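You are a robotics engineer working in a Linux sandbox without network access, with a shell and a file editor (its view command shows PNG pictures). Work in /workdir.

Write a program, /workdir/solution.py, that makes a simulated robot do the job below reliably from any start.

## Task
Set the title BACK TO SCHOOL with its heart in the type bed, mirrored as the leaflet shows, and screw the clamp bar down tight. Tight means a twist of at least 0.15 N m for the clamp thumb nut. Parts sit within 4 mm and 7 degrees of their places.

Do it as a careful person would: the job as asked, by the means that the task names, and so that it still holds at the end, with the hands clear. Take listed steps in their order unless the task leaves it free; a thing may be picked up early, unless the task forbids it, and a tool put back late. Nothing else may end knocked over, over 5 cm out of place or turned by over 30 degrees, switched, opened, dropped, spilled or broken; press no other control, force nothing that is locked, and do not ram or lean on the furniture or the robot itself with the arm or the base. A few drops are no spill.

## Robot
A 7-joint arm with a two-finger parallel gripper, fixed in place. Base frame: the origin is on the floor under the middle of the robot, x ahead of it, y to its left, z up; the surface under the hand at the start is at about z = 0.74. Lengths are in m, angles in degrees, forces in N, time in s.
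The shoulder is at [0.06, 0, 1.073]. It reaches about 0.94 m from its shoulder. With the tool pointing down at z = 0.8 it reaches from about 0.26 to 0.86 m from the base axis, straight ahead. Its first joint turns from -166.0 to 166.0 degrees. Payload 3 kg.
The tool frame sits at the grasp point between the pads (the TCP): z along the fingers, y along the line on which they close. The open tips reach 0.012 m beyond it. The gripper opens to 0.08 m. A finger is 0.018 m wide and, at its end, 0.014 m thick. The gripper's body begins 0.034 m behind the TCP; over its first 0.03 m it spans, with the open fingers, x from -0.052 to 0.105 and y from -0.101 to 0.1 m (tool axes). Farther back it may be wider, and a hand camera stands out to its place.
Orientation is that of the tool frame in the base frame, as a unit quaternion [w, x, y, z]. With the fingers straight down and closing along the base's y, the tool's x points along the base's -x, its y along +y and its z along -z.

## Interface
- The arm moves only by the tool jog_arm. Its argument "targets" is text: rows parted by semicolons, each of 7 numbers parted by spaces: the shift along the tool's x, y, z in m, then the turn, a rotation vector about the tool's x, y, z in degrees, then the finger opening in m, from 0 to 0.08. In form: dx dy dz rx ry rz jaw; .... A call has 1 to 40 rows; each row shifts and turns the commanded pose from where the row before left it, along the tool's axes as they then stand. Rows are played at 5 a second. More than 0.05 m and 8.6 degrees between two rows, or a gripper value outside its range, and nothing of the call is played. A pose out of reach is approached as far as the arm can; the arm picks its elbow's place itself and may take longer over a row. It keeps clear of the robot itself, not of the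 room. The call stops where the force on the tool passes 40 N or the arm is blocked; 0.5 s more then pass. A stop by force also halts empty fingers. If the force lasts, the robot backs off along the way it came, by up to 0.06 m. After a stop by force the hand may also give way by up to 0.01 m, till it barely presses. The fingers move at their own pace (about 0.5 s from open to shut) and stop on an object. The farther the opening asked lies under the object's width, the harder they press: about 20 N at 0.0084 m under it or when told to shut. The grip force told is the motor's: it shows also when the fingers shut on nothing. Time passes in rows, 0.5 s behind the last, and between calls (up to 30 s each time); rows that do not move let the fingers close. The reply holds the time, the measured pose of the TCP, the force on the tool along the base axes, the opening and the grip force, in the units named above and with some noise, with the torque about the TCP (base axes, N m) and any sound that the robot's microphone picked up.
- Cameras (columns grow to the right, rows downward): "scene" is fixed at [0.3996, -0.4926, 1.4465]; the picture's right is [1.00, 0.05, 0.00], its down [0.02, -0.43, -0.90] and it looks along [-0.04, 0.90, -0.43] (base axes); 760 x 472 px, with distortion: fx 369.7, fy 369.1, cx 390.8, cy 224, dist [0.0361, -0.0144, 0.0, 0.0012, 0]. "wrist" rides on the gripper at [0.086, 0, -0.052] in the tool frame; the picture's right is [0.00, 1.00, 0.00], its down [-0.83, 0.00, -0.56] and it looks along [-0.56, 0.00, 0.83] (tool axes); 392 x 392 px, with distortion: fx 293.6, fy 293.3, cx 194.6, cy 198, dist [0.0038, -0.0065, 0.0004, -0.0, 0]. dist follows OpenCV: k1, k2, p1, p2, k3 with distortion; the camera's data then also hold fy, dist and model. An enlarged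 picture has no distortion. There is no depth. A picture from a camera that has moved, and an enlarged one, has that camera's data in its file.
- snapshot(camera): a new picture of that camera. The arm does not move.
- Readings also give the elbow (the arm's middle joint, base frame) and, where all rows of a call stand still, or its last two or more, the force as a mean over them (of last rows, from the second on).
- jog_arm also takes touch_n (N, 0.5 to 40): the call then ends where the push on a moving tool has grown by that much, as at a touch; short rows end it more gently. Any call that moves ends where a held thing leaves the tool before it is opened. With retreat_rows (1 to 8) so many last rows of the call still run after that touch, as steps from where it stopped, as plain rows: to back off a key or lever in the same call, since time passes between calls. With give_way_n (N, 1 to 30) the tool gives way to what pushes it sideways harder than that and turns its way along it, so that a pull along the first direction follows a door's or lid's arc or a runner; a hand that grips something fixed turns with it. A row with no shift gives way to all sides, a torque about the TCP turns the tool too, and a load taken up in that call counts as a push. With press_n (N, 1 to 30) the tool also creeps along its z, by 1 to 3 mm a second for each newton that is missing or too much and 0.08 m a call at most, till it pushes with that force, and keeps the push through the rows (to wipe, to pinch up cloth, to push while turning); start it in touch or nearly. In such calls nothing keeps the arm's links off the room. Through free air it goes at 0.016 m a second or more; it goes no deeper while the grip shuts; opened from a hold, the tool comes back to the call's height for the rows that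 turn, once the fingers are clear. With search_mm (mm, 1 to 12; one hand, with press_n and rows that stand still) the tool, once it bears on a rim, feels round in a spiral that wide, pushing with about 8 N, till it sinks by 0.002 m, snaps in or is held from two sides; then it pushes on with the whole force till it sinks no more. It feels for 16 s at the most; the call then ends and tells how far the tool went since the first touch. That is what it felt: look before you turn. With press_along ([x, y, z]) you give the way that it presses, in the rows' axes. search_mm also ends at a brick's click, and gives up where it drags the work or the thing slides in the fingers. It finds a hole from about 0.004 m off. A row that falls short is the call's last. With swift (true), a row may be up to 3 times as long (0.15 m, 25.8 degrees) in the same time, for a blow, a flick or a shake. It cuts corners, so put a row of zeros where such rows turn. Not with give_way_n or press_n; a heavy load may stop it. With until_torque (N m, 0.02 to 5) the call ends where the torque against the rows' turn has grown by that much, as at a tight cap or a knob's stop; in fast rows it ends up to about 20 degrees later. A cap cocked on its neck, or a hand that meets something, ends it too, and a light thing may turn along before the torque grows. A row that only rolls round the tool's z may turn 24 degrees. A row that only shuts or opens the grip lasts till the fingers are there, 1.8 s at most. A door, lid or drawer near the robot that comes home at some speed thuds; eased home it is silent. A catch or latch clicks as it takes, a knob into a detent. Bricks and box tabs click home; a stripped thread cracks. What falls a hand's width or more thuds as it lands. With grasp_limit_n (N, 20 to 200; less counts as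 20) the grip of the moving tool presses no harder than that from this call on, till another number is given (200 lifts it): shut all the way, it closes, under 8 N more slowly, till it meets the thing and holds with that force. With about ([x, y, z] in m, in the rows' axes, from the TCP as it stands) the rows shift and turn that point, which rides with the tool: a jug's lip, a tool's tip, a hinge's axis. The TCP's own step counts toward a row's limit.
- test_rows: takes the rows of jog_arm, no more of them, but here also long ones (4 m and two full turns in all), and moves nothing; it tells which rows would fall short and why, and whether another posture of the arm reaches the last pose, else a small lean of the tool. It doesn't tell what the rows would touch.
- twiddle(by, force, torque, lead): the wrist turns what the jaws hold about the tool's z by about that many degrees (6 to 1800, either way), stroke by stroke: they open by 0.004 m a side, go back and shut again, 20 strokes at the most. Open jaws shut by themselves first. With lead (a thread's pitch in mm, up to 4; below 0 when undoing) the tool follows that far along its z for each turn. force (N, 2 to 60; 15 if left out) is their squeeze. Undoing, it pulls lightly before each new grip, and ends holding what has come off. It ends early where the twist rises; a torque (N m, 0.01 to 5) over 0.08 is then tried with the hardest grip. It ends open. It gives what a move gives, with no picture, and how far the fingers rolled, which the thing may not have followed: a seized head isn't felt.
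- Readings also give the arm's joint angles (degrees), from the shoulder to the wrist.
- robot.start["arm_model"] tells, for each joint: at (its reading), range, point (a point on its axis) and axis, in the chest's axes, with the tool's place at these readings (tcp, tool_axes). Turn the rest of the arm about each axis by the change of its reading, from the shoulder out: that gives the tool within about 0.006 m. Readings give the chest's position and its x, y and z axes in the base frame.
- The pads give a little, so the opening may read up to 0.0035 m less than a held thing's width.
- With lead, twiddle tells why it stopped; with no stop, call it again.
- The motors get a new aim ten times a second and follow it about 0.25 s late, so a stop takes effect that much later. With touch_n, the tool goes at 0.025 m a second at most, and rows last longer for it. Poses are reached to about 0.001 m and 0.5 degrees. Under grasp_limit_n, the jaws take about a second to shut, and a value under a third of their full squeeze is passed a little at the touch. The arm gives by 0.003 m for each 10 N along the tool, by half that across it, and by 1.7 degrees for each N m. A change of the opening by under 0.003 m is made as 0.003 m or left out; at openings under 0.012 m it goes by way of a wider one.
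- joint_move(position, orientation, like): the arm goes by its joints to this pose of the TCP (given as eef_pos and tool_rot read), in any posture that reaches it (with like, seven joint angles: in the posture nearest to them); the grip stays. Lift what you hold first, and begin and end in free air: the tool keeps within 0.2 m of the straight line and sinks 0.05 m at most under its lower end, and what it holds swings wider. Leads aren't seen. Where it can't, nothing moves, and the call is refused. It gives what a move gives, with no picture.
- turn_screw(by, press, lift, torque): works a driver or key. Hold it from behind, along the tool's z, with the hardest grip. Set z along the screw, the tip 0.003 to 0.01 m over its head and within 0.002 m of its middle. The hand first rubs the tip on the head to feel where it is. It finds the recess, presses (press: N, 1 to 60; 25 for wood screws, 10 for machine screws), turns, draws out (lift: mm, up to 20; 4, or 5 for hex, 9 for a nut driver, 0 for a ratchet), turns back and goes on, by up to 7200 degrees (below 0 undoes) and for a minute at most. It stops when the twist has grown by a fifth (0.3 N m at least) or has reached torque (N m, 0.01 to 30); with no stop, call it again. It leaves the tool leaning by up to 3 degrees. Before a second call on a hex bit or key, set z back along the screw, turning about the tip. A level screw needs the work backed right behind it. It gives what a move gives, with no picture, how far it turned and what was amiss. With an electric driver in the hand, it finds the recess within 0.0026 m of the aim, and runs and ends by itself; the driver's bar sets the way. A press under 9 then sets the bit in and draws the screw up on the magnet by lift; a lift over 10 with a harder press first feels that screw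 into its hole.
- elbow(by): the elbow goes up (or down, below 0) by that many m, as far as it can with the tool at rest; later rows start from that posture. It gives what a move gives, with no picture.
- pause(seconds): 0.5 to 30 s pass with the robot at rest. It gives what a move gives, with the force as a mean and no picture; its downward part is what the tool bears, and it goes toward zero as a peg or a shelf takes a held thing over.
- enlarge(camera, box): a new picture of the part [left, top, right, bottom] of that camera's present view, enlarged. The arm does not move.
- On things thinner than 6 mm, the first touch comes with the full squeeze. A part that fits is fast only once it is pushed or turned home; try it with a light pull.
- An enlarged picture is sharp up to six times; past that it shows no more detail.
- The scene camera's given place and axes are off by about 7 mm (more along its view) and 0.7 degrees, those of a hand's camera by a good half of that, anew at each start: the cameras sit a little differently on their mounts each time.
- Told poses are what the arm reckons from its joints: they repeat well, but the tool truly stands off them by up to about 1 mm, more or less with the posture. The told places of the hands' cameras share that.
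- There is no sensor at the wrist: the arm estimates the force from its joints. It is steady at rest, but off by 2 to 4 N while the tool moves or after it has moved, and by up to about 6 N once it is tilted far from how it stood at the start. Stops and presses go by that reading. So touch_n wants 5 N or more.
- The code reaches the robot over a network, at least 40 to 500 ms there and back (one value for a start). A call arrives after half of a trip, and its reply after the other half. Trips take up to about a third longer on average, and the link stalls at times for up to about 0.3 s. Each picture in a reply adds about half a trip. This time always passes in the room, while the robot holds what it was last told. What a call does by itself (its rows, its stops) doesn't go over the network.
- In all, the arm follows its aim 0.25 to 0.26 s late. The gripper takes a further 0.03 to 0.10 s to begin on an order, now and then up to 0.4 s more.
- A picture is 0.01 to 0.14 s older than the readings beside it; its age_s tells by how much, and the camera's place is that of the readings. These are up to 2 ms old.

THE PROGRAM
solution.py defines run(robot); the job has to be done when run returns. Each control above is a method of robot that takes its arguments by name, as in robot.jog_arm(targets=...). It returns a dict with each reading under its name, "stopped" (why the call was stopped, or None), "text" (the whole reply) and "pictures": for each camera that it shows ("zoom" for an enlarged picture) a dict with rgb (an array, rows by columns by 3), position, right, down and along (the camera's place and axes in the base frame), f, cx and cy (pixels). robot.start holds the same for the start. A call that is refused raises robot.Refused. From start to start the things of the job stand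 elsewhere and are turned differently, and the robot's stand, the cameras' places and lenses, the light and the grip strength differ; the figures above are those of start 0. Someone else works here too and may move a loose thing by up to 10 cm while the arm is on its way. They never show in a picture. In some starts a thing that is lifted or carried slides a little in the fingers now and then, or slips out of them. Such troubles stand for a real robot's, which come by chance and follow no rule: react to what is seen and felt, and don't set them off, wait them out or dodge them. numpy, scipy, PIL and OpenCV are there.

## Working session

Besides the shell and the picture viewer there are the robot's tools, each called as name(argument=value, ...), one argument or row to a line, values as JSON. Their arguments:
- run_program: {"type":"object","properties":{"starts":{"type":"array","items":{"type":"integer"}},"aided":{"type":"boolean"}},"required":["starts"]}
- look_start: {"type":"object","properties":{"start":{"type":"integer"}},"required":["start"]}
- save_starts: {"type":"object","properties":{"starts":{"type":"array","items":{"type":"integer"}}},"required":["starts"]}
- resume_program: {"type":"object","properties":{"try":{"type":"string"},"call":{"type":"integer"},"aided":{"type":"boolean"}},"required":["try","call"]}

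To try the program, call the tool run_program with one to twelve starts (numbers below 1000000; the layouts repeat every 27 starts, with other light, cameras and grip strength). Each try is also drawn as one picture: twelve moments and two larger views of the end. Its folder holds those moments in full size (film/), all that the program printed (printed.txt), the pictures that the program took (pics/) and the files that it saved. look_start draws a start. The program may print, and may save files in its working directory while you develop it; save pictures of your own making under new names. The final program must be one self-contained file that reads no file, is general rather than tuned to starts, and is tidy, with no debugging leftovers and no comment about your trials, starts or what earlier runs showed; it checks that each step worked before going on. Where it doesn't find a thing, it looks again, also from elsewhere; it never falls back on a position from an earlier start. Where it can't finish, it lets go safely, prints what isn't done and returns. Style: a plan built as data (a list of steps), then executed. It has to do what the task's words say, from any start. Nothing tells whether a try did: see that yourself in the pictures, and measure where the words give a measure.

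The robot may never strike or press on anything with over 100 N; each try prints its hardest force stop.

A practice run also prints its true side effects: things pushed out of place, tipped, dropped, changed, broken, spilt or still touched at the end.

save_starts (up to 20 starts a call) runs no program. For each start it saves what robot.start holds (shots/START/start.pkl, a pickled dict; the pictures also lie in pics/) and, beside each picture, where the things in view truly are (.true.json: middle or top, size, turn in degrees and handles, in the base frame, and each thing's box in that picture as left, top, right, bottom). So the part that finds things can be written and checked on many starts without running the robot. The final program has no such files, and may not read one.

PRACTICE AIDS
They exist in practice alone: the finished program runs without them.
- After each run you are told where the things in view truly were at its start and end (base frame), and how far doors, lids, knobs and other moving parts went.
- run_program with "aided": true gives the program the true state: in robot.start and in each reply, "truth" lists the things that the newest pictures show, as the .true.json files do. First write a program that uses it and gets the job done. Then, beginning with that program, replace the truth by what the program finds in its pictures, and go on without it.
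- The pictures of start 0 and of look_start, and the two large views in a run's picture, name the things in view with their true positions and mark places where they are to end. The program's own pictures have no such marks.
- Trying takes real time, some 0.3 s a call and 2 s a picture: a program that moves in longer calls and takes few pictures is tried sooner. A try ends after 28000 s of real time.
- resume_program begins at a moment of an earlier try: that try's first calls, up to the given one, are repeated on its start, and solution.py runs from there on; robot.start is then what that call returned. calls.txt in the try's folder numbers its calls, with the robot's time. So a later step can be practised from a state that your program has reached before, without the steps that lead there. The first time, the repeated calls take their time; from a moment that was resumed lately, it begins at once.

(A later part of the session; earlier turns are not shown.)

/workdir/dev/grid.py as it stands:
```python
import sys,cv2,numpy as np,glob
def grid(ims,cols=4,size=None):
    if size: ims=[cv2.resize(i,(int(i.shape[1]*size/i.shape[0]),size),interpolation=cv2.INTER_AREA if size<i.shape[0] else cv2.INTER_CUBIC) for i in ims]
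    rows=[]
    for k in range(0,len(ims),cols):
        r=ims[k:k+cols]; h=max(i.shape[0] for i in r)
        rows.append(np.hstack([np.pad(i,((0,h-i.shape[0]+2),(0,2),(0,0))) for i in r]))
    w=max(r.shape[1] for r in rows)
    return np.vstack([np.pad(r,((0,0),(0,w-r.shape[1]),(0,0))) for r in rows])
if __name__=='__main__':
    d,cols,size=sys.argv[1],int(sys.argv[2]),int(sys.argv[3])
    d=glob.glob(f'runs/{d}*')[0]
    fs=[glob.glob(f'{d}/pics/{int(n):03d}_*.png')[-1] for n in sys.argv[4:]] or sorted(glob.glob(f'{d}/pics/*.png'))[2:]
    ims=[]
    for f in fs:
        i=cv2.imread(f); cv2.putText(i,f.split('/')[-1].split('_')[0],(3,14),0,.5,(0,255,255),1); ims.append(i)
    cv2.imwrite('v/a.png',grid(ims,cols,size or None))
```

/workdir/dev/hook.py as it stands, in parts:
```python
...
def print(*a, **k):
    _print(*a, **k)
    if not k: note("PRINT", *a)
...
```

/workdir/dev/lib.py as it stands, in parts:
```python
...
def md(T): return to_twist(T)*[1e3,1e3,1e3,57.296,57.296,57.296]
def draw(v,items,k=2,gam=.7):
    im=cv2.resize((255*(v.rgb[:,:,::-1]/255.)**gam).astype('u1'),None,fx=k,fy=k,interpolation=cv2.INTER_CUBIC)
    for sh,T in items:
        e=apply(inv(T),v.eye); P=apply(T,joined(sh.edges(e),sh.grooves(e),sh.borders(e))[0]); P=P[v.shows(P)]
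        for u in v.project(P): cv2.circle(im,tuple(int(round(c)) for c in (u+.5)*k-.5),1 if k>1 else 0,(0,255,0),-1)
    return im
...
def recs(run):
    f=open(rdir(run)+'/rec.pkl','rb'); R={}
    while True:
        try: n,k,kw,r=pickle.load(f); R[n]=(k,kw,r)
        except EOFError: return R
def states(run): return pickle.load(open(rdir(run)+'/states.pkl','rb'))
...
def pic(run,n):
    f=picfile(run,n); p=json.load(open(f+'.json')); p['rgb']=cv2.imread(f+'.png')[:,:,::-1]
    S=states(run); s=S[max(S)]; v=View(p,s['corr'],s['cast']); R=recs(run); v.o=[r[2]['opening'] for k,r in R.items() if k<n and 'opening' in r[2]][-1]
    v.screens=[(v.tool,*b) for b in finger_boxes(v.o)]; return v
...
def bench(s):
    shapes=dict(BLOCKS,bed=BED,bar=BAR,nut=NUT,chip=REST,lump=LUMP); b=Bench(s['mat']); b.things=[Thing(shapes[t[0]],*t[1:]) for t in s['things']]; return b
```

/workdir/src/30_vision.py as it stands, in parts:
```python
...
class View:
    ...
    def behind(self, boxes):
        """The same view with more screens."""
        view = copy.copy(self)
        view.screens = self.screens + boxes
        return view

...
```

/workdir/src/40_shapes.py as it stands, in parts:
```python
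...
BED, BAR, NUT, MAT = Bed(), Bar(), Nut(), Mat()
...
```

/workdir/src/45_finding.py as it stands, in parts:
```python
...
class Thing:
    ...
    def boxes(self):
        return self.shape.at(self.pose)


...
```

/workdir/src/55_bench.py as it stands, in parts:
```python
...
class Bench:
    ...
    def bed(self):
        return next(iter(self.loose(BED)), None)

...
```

```bash
cd /workdir && cat src/80_job* src/90_plan* dev/hook.py dev/lib.py build.py
```

```text
# --------------------------------------------------------------------------------------
# The steps of the job
# --------------------------------------------------------------------------------------

ROWS = {"long": ("B", "A", "C", "K", "heart", "T", "O"), "short": ("S", "C", "H", "O", "O", "L")}
STUDS = {"right": 1, "left": -1}
TIGHT = 0.16  # N m
BAR_GRIP = pose_of(np.multiply((22, 0, BAR_TOP - 7 + FINGERTIP), MM), pointing_down(180))
NUT_GRIP = pose_of((2.5 + FINGERTIP) * MM * Z, pointing_down(0))


def slot(pocket, index):
    """A block's pose in the bed. Mirrored, a row runs from the pocket's right end to the left."""
    middle, half = np.multiply(POCKETS[pocket], MM)
    widths = [BLOCKS[name].width for name in ROWS[pocket]]
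    return pose_of([half - sum(widths[:index]) - widths[index] / 2, middle, POCKET_FLOOR * MM])


class Typesetter(Handler):
    def __init__(self, robot):
        super().__init__(robot)
        self.set = {}  # the parts that have been put in the bed, by their places

    def in_bed(self, thing):
        return inv(self.bench.bed.pose) @ thing.pose

    def set_block(self, pocket, index):
        """Lowers a block into its pocket beside the row and slides it up; the last one goes mid-gap."""
        block, place = BLOCKS[ROWS[pocket][index]], slot(pocket, index)
        half, last = block.width / 2 / MM, index == len(ROWS[pocket]) - 1
        lag = min(0, (inv(slot(pocket, index - 1)) @ self.in_bed(self.set[pocket, index - 1]))[0, 3]) if index else 0
        entry = shifted(place, ((lag - ROW_SLACK * MM) / 2 if last else lag - 2.5 * MM) * X)
        self.fetch(block, self.ready_grips(place, (half - 10.8, 0, 20), ((0, 0), (0.6, 180))))
        self.bring(entry, 30)
        for aside in ((0, 0), (0, 0), (0, 0.45), (0, -0.45), (0.9, 0), (-0.9, 0), (0, 0.9), (0, -0.9)):
            if self.bench.room(self.tool_for(place, 0.5), 2 * BODY_HALF * MM + 3 * MM, [self.held]) < -MM:
                raise Setback(f"held like this, the {block.name} leaves the fingers no room in the bed")
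            target = shifted(entry, np.r_[aside, 0] * MM)
            self.line_up(target, 7.5, [(-half, 0, 0), (half, 0, 0)], (0.5 if last else 1.2, 0.22))
            if self.lower(target, 0.7) < 2:
                break
            self.go(shifted(self.arm.aim, 6 * MM * Z), step=3 * MM)
            self.measure_grip()
        else:
            raise Setback(f"the {block.name} does not go into its pocket")
        if not last:
            self.arm.move(self.tool_for(shifted(place, [MM, aside[1] * MM, 0]), 0.7), step=MM, free=False)
            note("slide", md(inv(place) @ self.held_in_bed()), self.arm.reading["ft_force"])  # DEV
        self.set[pocket, index] = self.release(2.2 * MM)
        if not self.block_in_place(pocket, index, self.look(self.set[pocket, index].middle, 0.03)):
            raise Setback(f"the {block.name} does not stand in its place")

    def block_in_place(self, pocket, index, view):
        bench, thing = self.bench, self.set[pocket, index]
        place = bench.bed.pose @ slot(pocket, index)
        view = view.behind(bench.boxes([thing, bench.bed]) + BED.at(bench.bed.pose, -MM))
        guesses = [place @ pose_of(x * MM * X) for x in (1, -1, -3)]
        seated, _ = best_fit([view], thing.shape, guesses, (4, 2, 0.05, 0.05, 0.05, 3), (1.5, 0.9, 0.5))
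        thing.pose, support = fit_edges([view], thing.shape, seated, (4, 4, 1.5, 4, 4, 4), (0.4, 0.3, 0.2, 0.2))
        sight = place[:3, 3] - view.eye
        blur = 0.06 * sight @ sight  # depth is the least sure part of a fit
        depth = np.clip((thing.pose - seated)[:3, 3] @ unit(sight), -blur, blur)
        thing.pose = shifted(thing.pose, -depth * unit(sight))
        off = to_twist(inv(place) @ thing.pose)
        note("placed", thing.shape.name, md(from_twist(off)), support)  # DEV
        thing.placed = bool(support > 0.66 and (np.abs(off[:3] / MM + [0.5, 0, 0]) < (3.5, 2.5, 3)).all()
                            and np.degrees(norm(off[3:])) < 5)
        return thing.placed

    def read_rows(self):
        """Looks at the whole title from above; returns the slots whose block is not in its place."""
        self.study_bed()
        wrong = []
        for pocket, names in ROWS.items():
            for group in (range(3), range(3, len(names))):
                view = self.look([self.set[pocket, index].middle for index in group], 0.022)
                wrong += [(pocket, index) for index in group if not self.block_in_place(pocket, index, view)]
        return wrong

    def proofread(self):
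        for pocket, index in self.read_rows():
            self.set_block(pocket, index)

    def lay_bar(self):
        """Brings the bar down between the rows on to the tips of the studs, and lets it slide home."""
        self.fetch(BAR, [(0, BAR_GRIP)])
        place = self.handiest(pose_of(BED_TOP * MM * Z), self.grip)
        self.bring(place @ pose_of([8 * MM, 24 * MM, 0]), 30)
        self.go(self.tool_for(place, 30))
        self.line_up(place, 21, [(-STUD_X, 0, 0), (STUD_X, 0, 0)], (0.35, 0.35))
        fingertips = apply(place @ self.grip, Fingers(self.arm.opening).corners)[:, 2].min() / MM
        self.lower(place, max(8, POCKET_FLOOR + GLYPH_TOP + 2 - fingertips))
        bar = self.set["bar"] = self.release(3 * MM)
        for _ in range(4):
            self.study_bed()
            high = self.high_bar_ends()
            if bar.placed:
                return
            if len(high) != 1:
                break
            self.ease_bar_end(*high)
        raise Setback("the bar does not sit on its studs")

    def high_bar_ends(self):
        """Looks at the bar from the bed's long side; returns the ends that have not gone down their studs."""
        bench, bar = self.bench, self.set["bar"]
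        seats = np.array([(-STUD_X, 0, BED_TOP), (STUD_X, 0, BED_TOP)]) * MM
        views = [self.look(apply(bench.bed.pose, seat * [0.9, 1, 1.5]), 0.036).behind(bench.boxes([bench.bed, bar]))
                 for seat in seats]
        ends = [seats + np.outer(rises, MM * Z) for rises in itertools.product((0, 6, 13), repeat=2)]
        guesses = [bench.bed.pose @ pose_of((a + b) / 2, swing(X, b - a)) for a, b in ends]
        bar.pose, support = best_fit(views, BAR, guesses, (2, 0.7, 2, 0.3, 1, 0.3), (1.5, 0.9, 0.5, 0.3))
        offsets = (apply(self.in_bed(bar), seats * X) - seats) / MM
        note("bar", offsets.ravel(), support)  # DEV
        bar.placed = bool(support > 0.55 and np.abs(offsets).max() < 3.5)
        return [side for side, offset in zip((-1, 1), offsets) if support > 0.55 and offset[2] >= 3.5]

    def ease_bar_end(self, side):
        """Rests the shut fingers on an end of the bar that hangs on its stud, and jiggles it down."""
        spot = apply(self.set["bar"].pose, np.multiply((side * 81, 0, BAR_TOP + FINGERTIP), MM))
        tool = min((pose_of(spot, self.bench.bed.pose[:3, :3] @ pointing_down(yaw)) for yaw in (0, 180)),
                   key=lambda pose: abs(wrist_roll(pose)))
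        self.travel(backed_off(tool, 0.03))
        self.arm.set_jaw(0)
        self.arm.move(backed_off(tool, -5 * MM), step=2 * MM, touch_n=5, free=False)
        ring = [self.arm.aim @ pose_of(turn(Z, 45 * k) @ X * 0.12 * k * MM) for k in range(1, 20)]
        self.arm.move(*ring, self.arm.aim, press_n=5)
        note("ease", md(inv(tool) @ self.arm.pose), self.arm.reading["ft_force"])  # DEV
        self.open_and_leave(0)

    def nut_seat(self, side):
        return self.handiest(pose_of(np.multiply((side * STUD_X, 0, BED_TOP + TAB_TOP), MM)), NUT_GRIP)

    def start_nut(self, side):
        """Sets a nut on a stud and starts it on the thread."""
        seat, bed = self.nut_seat(side), self.bench.bed
        self.fetch(NUT, [(0, NUT_GRIP)])
        self.bring(seat, 35)
        stud = self.look(apply(bed.pose @ seat, 7 * MM * Z), 0.012).behind(self.set["bar"].boxes)
        pose, _ = fit_edges([stud], BED, bed.pose, (2, 2, 0.01, 0.001, 0.001, 0.001), (1, 0.6, 0.3, 0.2))
        note("stud", md(inv(bed.pose) @ pose), _)  # DEV
        self.bench.move_bed(pose)
        for aside in sorted(itertools.product((0, 1.1, -1.1, 2.2, -2.2), (0, 1.2, -1.2)), key=norm):
            target = shifted(seat, np.r_[aside, 0] * MM)
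            self.line_up(target, 13, [(0, 0, 0)], (0.4, 0.4))
            if self.lower(target, THREAD_LENGTH - 1) < THREAD_LENGTH + 2:
                break
        else:
            raise Setback("the nut does not go on its stud")
        self.catch_thread()
        self.set["nut", side] = self.release(3 * MM)
        if self.nut_height(side) is None:
            raise Setback("the nut has not stayed on its stud")

    def catch_thread(self):
        """Turns the nut in the fingers back to find the thread, then on under a light push."""
        self.go(self.arm.aim @ pose_of(rotation=turn(Z, -STROKE / 2)), free=False)
        self.arm.move(self.arm.aim @ pose_of(rotation=turn(Z, STROKE)), press_n=5)

    def nut_height(self, side):
        """How many mm a nut stands over the bar, or None if it is not on its stud."""
        nut, seat = self.set["nut", side], self.bench.bed.pose @ self.nut_seat(side)
        view = self.look(apply(seat, NUT.middle), 0.025)
        seen = max((fit_nut(view, seat @ pose_of(rise * MM * Z)) for rise in (0, 3, 6)), key=lambda fit: fit.match)
        off = (inv(seat) @ seen.pose)[:3, 3] / MM
        note("nut", md(inv(seat) @ seen.pose), seen.match)  # DEV
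        nut.pose = seen.pose
        nut.placed = bool(seen.match > FAIR_MATCH and norm(off[:2]) < 4
                          and angle_between(seen.pose[:3, 2], seat[:3, 2]) < 7)
        return off[2] if nut.placed else None

    def tighten_nut(self, side):
        """Runs a nut down in strokes that clear the bar, until it has held the twist twice."""
        if not self.set["nut", side].placed:
            self.start_nut(side)
        bed, grip, opening = self.bench.bed, self.nut_seat(side) @ NUT_GRIP, (2 * NUT_RADIUS + 6) * MM
        self.travel(backed_off(bed.pose @ grip, 0.055))
        height, holds = np.inf, 0
        for visit in range(12):
            before, height = height, self.nut_height(side) if self.measure_bed() else None
            if height is None:
                raise Setback("the nut is not under the hand")
            middle = bed.pose @ grip
            middle[:2, 3] = self.set["nut", side].pose[:2, 3]
            if not visit:
                self.reach_in(middle, opening + 4 * MM)
            stuck = height > before - 0.35
            if stuck and height > THREAD_LENGTH / 2:
                self.go(middle, free=False)
                self.arm.set_jaw(0)
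                self.catch_thread()
                self.arm.set_jaw(opening)
            elif stuck or height < 0.8:
                holds = holds + 1 if self.arm.twist(TIGHT) else 0
            count = 3 if holds else int(np.clip(height / THREAD_PITCH * 360 / STROKE + 2, 4, 12))
            if self.arm.strokes(middle, count, opening):
                self.open_and_leave(3 * MM)
                raise Setback("the fingers met something while turning the nut")
            self.go(middle @ pose_of(rotation=turn(Z, -15)), free=False)
            if holds == 2:
                return self.open_and_leave(2 * MM)
        self.open_and_leave(2 * MM)
        raise Setback("the nut does not come tight")

    def inspect(self):
        wrong = [ROWS[pocket][index] for pocket, index in self.read_rows()]
        self.high_bar_ends()
        wrong += ["bar"] * (not self.set["bar"].placed)
        wrong += ["nut" for height in map(self.nut_height, STUDS.values()) if height is None or height > 3]
        if wrong:
            raise Setback("out of place: " + ", ".join(wrong))
@dataclass
class Step:
    title: str
    action: object
    arguments: tuple = ()


PLAN = [
    Step("calibrate the hand camera", Typesetter.calibrate),
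    Step("find the cutting mat", Typesetter.locate_mat),
    Step("find the parts", Typesetter.survey),
    Step("measure the type bed", Typesetter.study_bed),
    *(Step(f"set {name} in the {pocket} pocket", Typesetter.set_block, (pocket, index))
      for pocket, names in ROWS.items() for index, name in enumerate(names)),
    Step("proofread the title", Typesetter.proofread),
    Step("lay the clamp bar on", Typesetter.lay_bar),
    *(Step(f"{verb} the {name} nut", action, (side,)) for name, side in STUDS.items()
      for verb, action in (("start", Typesetter.start_nut), ("tighten", Typesetter.tighten_nut))),
    Step("inspect the work", Typesetter.inspect),
]
RECOVER = Step("empty the hand", Typesetter.recover)
STAND_CLEAR = Step("take the hand away", Typesetter.stand_clear)
TRIES = 6


def attempt(job, step):
    try:
        step.action(job, *step.arguments)
        return True
    except (Setback, job.robot.Refused) as trouble:
        print(f"{step.title}: {trouble}")
        return False


def achieve(job, step):
    for _ in range(TRIES):
        if attempt(job, step):
            return True
        attempt(job, RECOVER)
    return False


def run(robot):
    robot = dev_robot(robot)  # DEV
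    job = Typesetter(robot)
    for number, step in enumerate(PLAN):
        if dev_step(job, number, step): continue  # DEV
        if not achieve(job, step):
            print("Not done:", "; ".join(left.title for left in PLAN[number:]))
            break
    else:
        print("The title is set and clamped.")
    dev_step(job, len(PLAN), None)  # DEV
    attempt(job, STAND_CLEAR)


# ---- development hooks
import pickle, time, os
np.set_printoptions(precision=2, suppress=True, linewidth=200)
_D = {"n": 0, "log": open("notes.txt", "w"), "rec": open("rec.pkl", "wb"), "t0": time.time(), "clock": 0}
def md(T): return to_twist(T) * [1e3, 1e3, 1e3, 57.296, 57.296, 57.296]
def _f(a):
    if isinstance(a, Thing): return "%s@%s yaw %.1f tilt %.1f m %.2f%s" % (a.shape.name, (a.middle * 1000).round(1), heading(a.pose[:3, 0]), angle_between(a.pose[:3, 2], Z), a.match, "" if a.legible else " unread")
    if isinstance(a, (float, np.floating)): return "%.4g" % a
    return str(a)
def note(*a): print("#%d" % _D["n"], *map(_f, a), file=_D["log"], flush=True)
_print = print
def print(*a, **k):
    _print(*a, **k)
    if not k: note("PRINT", *a)
class _R:
    def __init__(s, r): s._r = r; s.start = r.start; s.Refused = r.Refused
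    def __getattr__(s, k):
        def call(**kw):
            _D["n"] += 1
            r = getattr(s._r, k)(**kw)
            _D["clock"] = r.get("clock", _D["clock"])
            pickle.dump((_D["n"], k, kw, {a: b for a, b in r.items() if a not in ("pictures",)}), _D["rec"]); _D["rec"].flush()
            if r.get("stopped") and k != "test_rows": note("stopped:", str(r["stopped"])[:150])
            if "would fall short" in r: note("short:", str(r["would fall short"])[:110])
            return r
        return call
def dev_robot(r):
    global RESUME
    RESUME = min(RESUMES, key=lambda s: norm(pickle.loads(s[1])["aim"][:3, 3] - r.start["eef_pos"]), default=None)
    return _R(r)
def _pack(job):
    names = {id(s): k for k, s in dict(BLOCKS, bed=BED, bar=BAR, nut=NUT, chip=REST, lump=LUMP).items()}
    b = job.bench
    return dict(corr=job.arm.correction, cast=job.arm.cast, bias=job.arm.bias, aim=job.arm.aim, mat=b and b.mat, things=b and [(names[id(t.shape)], t.pose, t.match, t.legible, t.placed) for t in b.things],
                set={k: b.things.index(t) for k, t in job.set.items() if t in b.things}, call=_D["n"])
def _unpack(job, s):
    shapes = dict(BLOCKS, bed=BED, bar=BAR, nut=NUT, chip=REST, lump=LUMP)
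    job.arm.correction, job.arm.cast, job.arm.bias, job.arm.aim = s["corr"], s["cast"], s["bias"], s["aim"]
    job.bench = Bench(s["mat"]); job.bench.things = [Thing(shapes[t[0]], *t[1:]) for t in s["things"]]
    job.set = {k: job.bench.things[i] for k, i in s["set"].items()}; _D["n"] = s["call"] + 1
_S = {}
def dev_step(job, number, step):
    if RESUME:
        if number < RESUME[0]: return True
        if number == RESUME[0]: _unpack(job, pickle.loads(RESUME[1]))
    if number in SKIP: return True
    _S[number] = _pack(job); pickle.dump(_S, open("states.pkl", "wb"))
    note("=====", number, step and step.title, "robot %ds real %ds" % (_D["clock"], time.time() - _D["t0"]))
import sys,glob,pickle,json,time
sys.path.insert(0,'dev')
from grid import grid
for _f in sorted(glob.glob('src/*.py')): exec(compile(open(_f).read(),_f,'exec'))
np.set_printoptions(precision=2,suppress=True,linewidth=170)
def md(T): return to_twist(T)*[1e3,1e3,1e3,57.296,57.296,57.296]
def draw(v,items,k=2,gam=.7):
    im=cv2.resize((255*(v.rgb[:,:,::-1]/255.)**gam).astype('u1'),None,fx=k,fy=k,interpolation=cv2.INTER_CUBIC)
    for sh,T in items:
        e=apply(inv(T),v.eye); P=apply(T,joined(sh.edges(e),sh.grooves(e),sh.borders(e))[0]); P=P[v.shows(P)]
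        for u in v.project(P): cv2.circle(im,tuple(int(round(c)) for c in (u+.5)*k-.5),1 if k>1 else 0,(0,255,0),-1)
    return im
def loadlog(run): return pickle.load(open(glob.glob(f'runs/{run}*')[0]+'/log.pkl','rb'))
def note(*a): pass
def rdir(run): return glob.glob(f'runs/{run}*')[0]
def recs(run):
    f=open(rdir(run)+'/rec.pkl','rb'); R={}
    while True:
        try: n,k,kw,r=pickle.load(f); R[n]=(k,kw,r)
        except EOFError: return R
def states(run): return pickle.load(open(rdir(run)+'/states.pkl','rb'))
def picfile(run,n):
    R=recs(run); ks=[k for k,r in R.items() if r[0]=='enlarge']; fs=sorted(glob.glob(rdir(run)+'/pics/*_zoom.json'),key=lambda f:int(f.split('/')[-1].split('_')[0]))
    return fs[len(fs)-len(ks)+ks.index(n)][:-5]
def pic(run,n):
    f=picfile(run,n); p=json.load(open(f+'.json')); p['rgb']=cv2.imread(f+'.png')[:,:,::-1]
    S=states(run); s=S[max(S)]; v=View(p,s['corr'],s['cast']); R=recs(run); v.o=[r[2]['opening'] for k,r in R.items() if k<n and 'opening' in r[2]][-1]
    v.screens=[(v.tool,*b) for b in finger_boxes(v.o)]; return v
def rect(v,T,half,res=.05e-3):
    a=np.arange(-half[0],half[0]+1e-9,res);b=np.arange(half[1],-half[1]-1e-9,-res)
    A,B=np.meshgrid(a,b); return sample(v.smooth,v.project(apply(T,np.dstack([A,B,0*A]))))[:,:,::-1].astype('u1').copy()
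def bench(s):
    shapes=dict(BLOCKS,bed=BED,bar=BAR,nut=NUT,chip=REST,lump=LUMP); b=Bench(s['mat']); b.things=[Thing(shapes[t[0]],*t[1:]) for t in s['things']]; return b
"""build.py [final] | [skip=a-b] [resume=RUN:STEP] [extra=file]"""
import sys,glob,pickle
o=dict(a.split('=') for a in sys.argv[1:] if '=' in a)
s=''.join(open(f).read() for f in sorted(glob.glob('src/*.py')))
if 'final' in sys.argv: s=''.join(l for l in s.splitlines(True) if not l.rstrip().endswith('# DEV'))
else:
    s+=open('dev/hook.py').read()
    s+='SKIP = %r\n'%[k for r in o.get('skip','').split(',') if r for k in range(int(r.split('-')[0]),int(r.split('-')[-1])+1)]
    r=[]
    for one in filter(None,o.get('resume','').split(',')):
        run,k=one.split(':'); d=glob.glob(f'runs/{run}')[0]; st=pickle.load(open(d+'/states.pkl','rb'))[int(k)]; r.append((int(k),pickle.dumps(st))); print(d,'call',st['call'])
    s+='RESUMES = %r\n'%(r,)
    if 'extra' in o: s+=open(o['extra']).read()
compile(s,'solution.py','exec'); open('solution.py','w').write(s); print(len(s.splitlines()),'lines')
```

```bash
cd /workdir; for s in 111 113; do echo == $s; grep -n -E "study|steel| bar |=====|PRINT" runs/024_start$s/notes.txt | awk 'NR<=8 || /===== 1[78]/{f=1} f' | grep -v "===== [4-9] \|===== 1[0-6] " | head -40 | cut -c1-200; done
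```

```text
== 111
1:#1 ===== 0 calibrate the hand camera robot 0s real 0s
3:#4 ===== 1 find the cutting mat robot 1s real 8s
5:#11 ===== 2 find the parts robot 12s real 17s
22:#45 steel bed [0.82, 0.74, 0.64, 0.67, 0.63, 0.64] bed@[400.8 418.8 758.8] yaw 47.5 tilt 2.9 m 0.82
23:#45 steel bar [0.78, 0.78, 0.55, 0.55, 0.52, 0.53] bar@[560.9 583.4 752.8] yaw -32.9 tilt 0.1 m 0.78
24:#45 ===== 3 measure the type bed robot 58s real 247s
25:#48 steel bed [0.69, 0.61, 0.57, 0.56, 0.51, 0.51] bed@[399.9 417.  758. ] yaw 47.7 tilt 2.1 m 0.69
26:#51 study bed@[401.  416.8 758.7] yaw 47.6 tilt 1.5 m 0.72 [ 0.49 -1.27  0.72 -1.4   0.31 -0.12]
55:#102 PRINT set C in the long pocket: the fingers did not shut on the C
119:#214 steel bar [0.7, 0.69] bar@[245.  209.3 749.2] yaw -42.4 tilt 6.0 m 0.70
130:#242 steel bed [0.81, 0.44, 0.62, 0.81] bed@[400.5 418.9 758.1] yaw 47.5 tilt 2.3 m 0.81
131:#242 steel bar [0.75, 0.75, 0.56, 0.56, 0.51, 0.51] bar@[560.5 584.3 751.1] yaw 147.0 tilt 0.3 m 0.75
217:#398 ===== 17 proofread the title robot 584s real 855s
218:#401 steel bed [0.64, 0.65] bed@[403.2 418.1 759.4] yaw 49.9 tilt 3.1 m 0.65
219:#404 study bed@[401.1 417.3 758.2] yaw 47.6 tilt 1.4 m 0.72 [-0.94  0.44 -1.23 -2.08 -3.8  -2.23]
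233:#408 ===== 18 lay the clamp bar on robot 592s real 868s
244:#431 steel bed [0.67, 0.55, 0.67] bed@[397.4 416.6 759.2] yaw 46.4 tilt 11.3 m 0.67
245:#434 study bed@[400.4 421.7 749.4] yaw 47.6 tilt 6.4 m 0.77 [  4.81  -1.85 -10.03  -4.63   1.82   0.95]
246:#436 bar [-3.18 -1.26 10.56 -3.18 -1.09  9.27] 0.7632
247:#436 PRINT lay the clamp bar on: the bar does not sit on its studs
251:#446 PRINT lay the clamp bar on: the fingers did not shut on the bar
256:#455 PRINT lay the clamp bar on: the fingers did not shut on the bar
261:#464 PRINT lay the clamp bar on: the fingers did not shut on the bar
266:#473 PRINT lay the clamp bar on: the fingers did not shut on the bar
271:#482 PRINT lay the clamp bar on: the fingers did not shut on the bar
272:#482 PRINT Not done: lay the clamp bar on; start the right nut; tighten the right nut; start the left nut; tighten the left nut; inspect the work
273:#482 ===== 24 None robot 704s real 982s
== 113
1:#1 ===== 0 calibrate the hand camera robot 0s real 1s
3:#4 ===== 1 find the cutting mat robot 1s real 21s
5:#11 ===== 2 find the parts robot 13s real 30s
23:#46 steel bed [0.69, 0.77, 0.61, 0.6, 0.57, 0.57] bed@[324.6 404.5 757.8] yaw -135.3 tilt 1.4 m 0.77
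24:#46 steel bar [0.79, 0.79, 0.55, 0.55, 0.49, 0.49] bar@[479.6 537.1 759.3] yaw 135.3 tilt 0.3 m 0.79
25:#46 ===== 3 measure the type bed robot 67s real 307s
26:#49 steel bed [0.59, 0.67, 0.53, 0.52, 0.48, 0.48] bed@[323.1 403.8 756.8] yaw -135.6 tilt 1.5 m 0.67
27:#52 study bed@[323.9 403.8 757.1] yaw -135.4 tilt 1.8 m 0.74 [-0.53  0.69  0.32  0.44  0.06  0.16]
132:#231 PRINT set T in the long pocket: the arm was stopped (stopped in row 7: the held thing left the tool; the commanded pose is now the measured one)
134:#236 steel bar [0.53, 0.53] bar@[784.1 185.2 752.4] yaw -135.5 tilt 1.1 m 0.53
138:#243 steel bar [] None
235:#421 ===== 17 proofread the title robot 676s real 989s
236:#424 steel bed [0.63, 0.63] bed@[326.1 404.6 756.2] yaw -133.1 tilt 3.6 m 0.63
237:#427 study bed@[323.7 403.7 756.8] yaw -135.3 tilt 1.4 m 0.73 [ 1.54 -0.3   0.45  3.2   2.93 -2.15]
251:#431 ===== 18 lay the clamp bar on robot 684s real 1004s
253:#437 steel bar [] None
258:#459 steel bed [0.76, 0.76] bed@[323.7 403.9 757. ] yaw -135.3 tilt 1.9 m 0.76
259:#459 steel bar [0.78, 0.78, 0.53, 0.53, 0.58, 0.58] bar@[479.7 537.1 759. ] yaw 135.1 tilt 0.4 m 0.78
269:#481 steel bed [0.58, 0.59] bed@[326.  404.4 755.3] yaw -132.8 tilt 3.8 m 0.59
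270:#484 study bed@[320.6 402.3 752.3] yaw -135.4 tilt 2.6 m 0.75 [ 4.33 -2.02 -3.31  1.51  3.15 -2.43]
271:#486 bar [-2.89  1.63  5.22 -2.9   2.35  6.03] 0.7785
272:#486 PRINT lay the clamp bar on: the bar does not sit on its studs
274:#489 PRINT lay the clamp bar on: there is no room or reach to take the bar
276:#492 PRINT lay the clamp bar on: there is no room or reach to take the bar
278:#495 PRINT lay the clamp bar on: there is no room or reach to take the bar
280:#498 PRINT lay the clamp bar on: there is no room or reach to take the bar
282:#501 PRINT lay the clamp bar on: there is no room or reach to take the bar
283:#501 PRINT Not done: lay the clamp bar on; start the right nut; tighten the right nut; start the left nut; tighten the left nut; inspect the work
284:#501 ===== 24 None robot 872s real 1258s
```

```bash
cd /workdir && grep -n -E "study|steel| bar |=====|PRINT|placed" runs/024_start129/notes.txt | awk '/===== 17/{f=1} f' | head -60 | cut -c1-200
```

```text
194:#334 ===== 17 proofread the title robot 519s real 763s
195:#337 steel bed [0.68, 0.68] bed@[340.1 432.5 757.1] yaw -40.1 tilt 10.3 m 0.68
196:#340 study bed@[342.7 430.2 759. ] yaw -38.6 tilt 5.5 m 0.72 [ 2.76 -0.99  1.85 -4.54  2.9   1.06]
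197:#341 placed B [-0.1   0.2   0.25  0.98 -1.27 -0.01] 0.8123
198:#341 placed A [-0.08  0.2   0.24  0.88 -1.48  0.05] 0.7999
199:#341 placed C [-0.1   0.27  0.18  0.96 -1.51 -0.73] 0.8408
200:#342 placed K [-0.44  0.38  0.06  0.5  -0.79 -0.16] 0.748
201:#342 placed heart [-0.23  0.69  0.14  1.31 -1.45 -0.79] 0.77
202:#342 placed T [-1.23  0.84  0.25  1.36  0.86  0.11] 0.8283
203:#342 placed O [-1.98  0.67  0.15  1.07  0.16  0.23] 0.8645
204:#343 placed S [-0.68 -0.01  0.08  0.44 -0.7  -0.51] 0.7912
205:#343 placed C [-0.78  0.03  0.07  0.69 -0.71 -0.86] 0.8108
206:#343 placed H [-0.88  0.03  0.06  0.58 -0.4  -0.22] 0.8395
207:#344 placed O [-0.71  0.16  0.07  0.82 -0.98 -0.14] 0.8248
208:#344 placed O [-0.7   0.46  0.03  0.42 -0.79 -0.23] 0.8417
209:#344 placed L [-1.66  0.17  0.02  0.88 -1.02 -0.08] 0.832
210:#344 ===== 18 lay the clamp bar on robot 527s real 778s
220:#366 steel bed [0.63, 0.63] bed@[340.4 432.8 756.3] yaw -39.9 tilt 10.7 m 0.63
221:#369 study bed@[338.9 436.8 750.7] yaw -39.2 tilt 12.8 m 0.77 [-4.29  1.67 -5.71  2.25  1.48  0.37]
222:#371 bar [ 3.22  0.07  3.15  3.2  -0.29  6.28] 0.7257
225:#382 steel bed [0.62, 0.62] bed@[339.9 432.1 758.1] yaw -40.2 tilt 10.1 m 0.62
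226:#385 study bed@[341.7 430.2 759. ] yaw -39.1 tilt 5.7 m 0.72 [ 2.08 -1.26  0.95 -4.07  2.11  0.79]
227:#387 bar [-0.11  0.34 -0.08 -0.12 -0.6   1.64] 0.8157
228:#387 ===== 19 start the right nut robot 597s real 858s
242:#411 ===== 20 tighten the right nut robot 632s real 901s
255:#451 ===== 21 start the left nut robot 802s real 1157s
269:#475 ===== 22 tighten the left nut robot 835s real 1200s
282:#515 ===== 23 inspect the work robot 1001s real 1452s
283:#518 steel bed [0.59, 0.57] bed@[339.8 434.4 753.9] yaw -41.1 tilt 11.1 m 0.59
284:#521 study bed@[339.3 437.1 750. ] yaw -40.3 tilt 11.6 m 0.77 [-2.63  1.02 -4.07  0.63  1.56  0.54]
285:#522 placed B [-0.06  0.77 -0.29 -3.49 -1.9  -0.33] 0.3506
286:#522 placed A [-2.23  1.93  0.14 -0.39 -3.   -1.01] 0.3601
287:#522 placed C [-4.89  1.34 -0.28 -1.98  1.21  0.36] 0.3325
288:#523 placed K [ 4.98 -0.88  2.21 -5.52  1.54  0.12] 0.7381
289:#523 placed heart [ 5.44  0.84 -0.39 -3.37 -0.82  0.03] 0.715
290:#523 placed T [ 3.6   0.73 -0.3  -3.67  1.95  0.07] 0.8128
291:#523 placed O [ 3.04 -1.07  2.83 -5.38  1.11  0.16] 0.8209
292:#524 placed S [ 1.67  1.16  0.36  3.97 -2.74  3.19] 0.3142
293:#524 placed C [ 1.46  0.99  0.37  3.43 -4.41  0.14] 0.3035
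294:#524 placed H [5.29 3.82 3.97 4.51 0.85 0.14] 0.7077
295:#525 placed O [4.16 3.51 5.15 4.43 2.3  0.05] 0.661
296:#525 placed O [ 3.74  3.53  5.08  4.56  1.99 -1.6 ] 0.684
297:#525 placed L [ 1.97  3.35  4.17  3.65  2.75 -1.78] 0.7255
298:#527 bar [-0.02  0.54  1.87 -0.1   2.69  7.28] 0.7164
301:#529 PRINT inspect the work: out of place: B, A, C, K, heart, T, O, S, C, H, O, O, L, bar, nut, nut
302:#532 steel bed [0.57, 0.54] bed@[339.6 433.8 755.5] yaw -41.3 tilt 10.6 m 0.57
303:#535 study bed@[340.  436.1 751.6] yaw -40.4 tilt 10.2 m 0.75 [-1.74  1.21 -4.15 -0.22  1.78  0.64]
304:#536 placed B [-0.93 -0.05 -0.19 -3.57 -3.78  0.18] 0.37
305:#536 placed A [ 6.44  0.27 -0.27 -3.17 -2.32  0.08] 0.7086
306:#536 placed C [ 4.95  0.12 -0.11 -3.19  0.07 -0.39] 0.8142
307:#537 placed K [ 4.58  0.25 -0.43 -3.25 -0.29  0.07] 0.7534
308:#537 placed heart [ 3.54  0.66 -0.22 -1.98  1.16  0.16] 0.7624
309:#537 placed T [ 2.6   0.4  -0.26 -2.67  1.68  0.15] 0.8455
310:#537 placed O [ 1.66 -0.92  1.94 -3.88  1.48  0.07] 0.8487
311:#538 placed S [ 2.49 -0.43  0.1  -0.11 -3.27  6.74] 0.3008
312:#538 placed C [ 6.4   3.89  0.42  4.92 -2.55 -0.34] 0.683
313:#538 placed H [ 4.77  0.62  3.81 -1.81 -1.04 -0.14] 0.7427
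314:#539 placed O [ 4.05  0.62  4.62 -1.23 -0.45 -0.18] 0.7513
315:#539 placed O [ 2.99  0.44  4.89 -1.55  1.26 -0.05] 0.7647
316:#539 placed L [ 1.9   0.24  5.23 -1.78  1.23 -0.24] 0.7523
```

```bash
cd /workdir && cat > dev/t20.py <<'E'
from lib import *
ims=[]
for run,calls,st in (('024_start111',(431,434),18),('024_start129',(518,521),23),('024_start113',(481,484),18)):
    S=states(run); b=bench(S[st]); R=recs(run)
    tr=[t for k,r in R.items() if 'truth' in r[2] for t in r[2]['truth'] if 'bed' in t['name']]
    print(run,tr[0],tr[-1],md(b.bed.pose), b.bed.middle)
    for c in calls:
        v=pic(run,c); ims.append(draw(v.behind(b.boxes([b.bed])),[(BED,b.bed.pose)],2))
cv2.imwrite('v/a.png',np.vstack([np.hstack(ims[0:2]),np.hstack(ims[2:4])]))
E
python3 dev/t20.py
```

```text
024_start111 {'name': 'steel type bed', 'centre': [0.401, 0.417, 0.758], 'size': [0.25, 0.092, 0.03], 'yaw': 47.0, 'tilt': 2, 'foot_top_z': [0.74, 0.777]} {'name': 'steel type bed', 'centre': [0.401, 0.417, 0.758], 'size': [0.25, 0.092, 0.03], 'yaw': 48.0, 'tilt': 2, 'foot_top_z': [0.74, 0.777]} [401.4  417.51 743.25   0.49  -1.35  47.63] [0.4  0.42 0.76]
024_start129 {'name': 'steel type bed', 'centre': [0.341, 0.43, 0.759], 'size': [0.25, 0.092, 0.03], 'yaw': -39.0, 'tilt': 5, 'foot_top_z': [0.739, 0.779]} {'name': 'steel type bed', 'centre': [0.341, 0.431, 0.759], 'size': [0.25, 0.092, 0.03], 'yaw': -40.0, 'tilt': 5, 'foot_top_z': [0.739, 0.779]} [343.52 431.36 744.51   5.33  -2.32 -39.91] [0.34 0.43 0.76]
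024_start113 {'name': 'steel type bed', 'centre': [0.326, 0.404, 0.758], 'size': [0.25, 0.092, 0.03], 'yaw': -135.0, 'tilt': 2, 'foot_top_z': [0.74, 0.777]} {'name': 'steel type bed', 'centre': [0.326, 0.404, 0.758], 'size': [0.25, 0.092, 0.03], 'yaw': -135.0, 'tilt': 2, 'foot_top_z': [0.74, 0.777]} [ 323.97  403.99  741.77    1.61    0.73 -135.32] [0.32 0.4  0.76]
```

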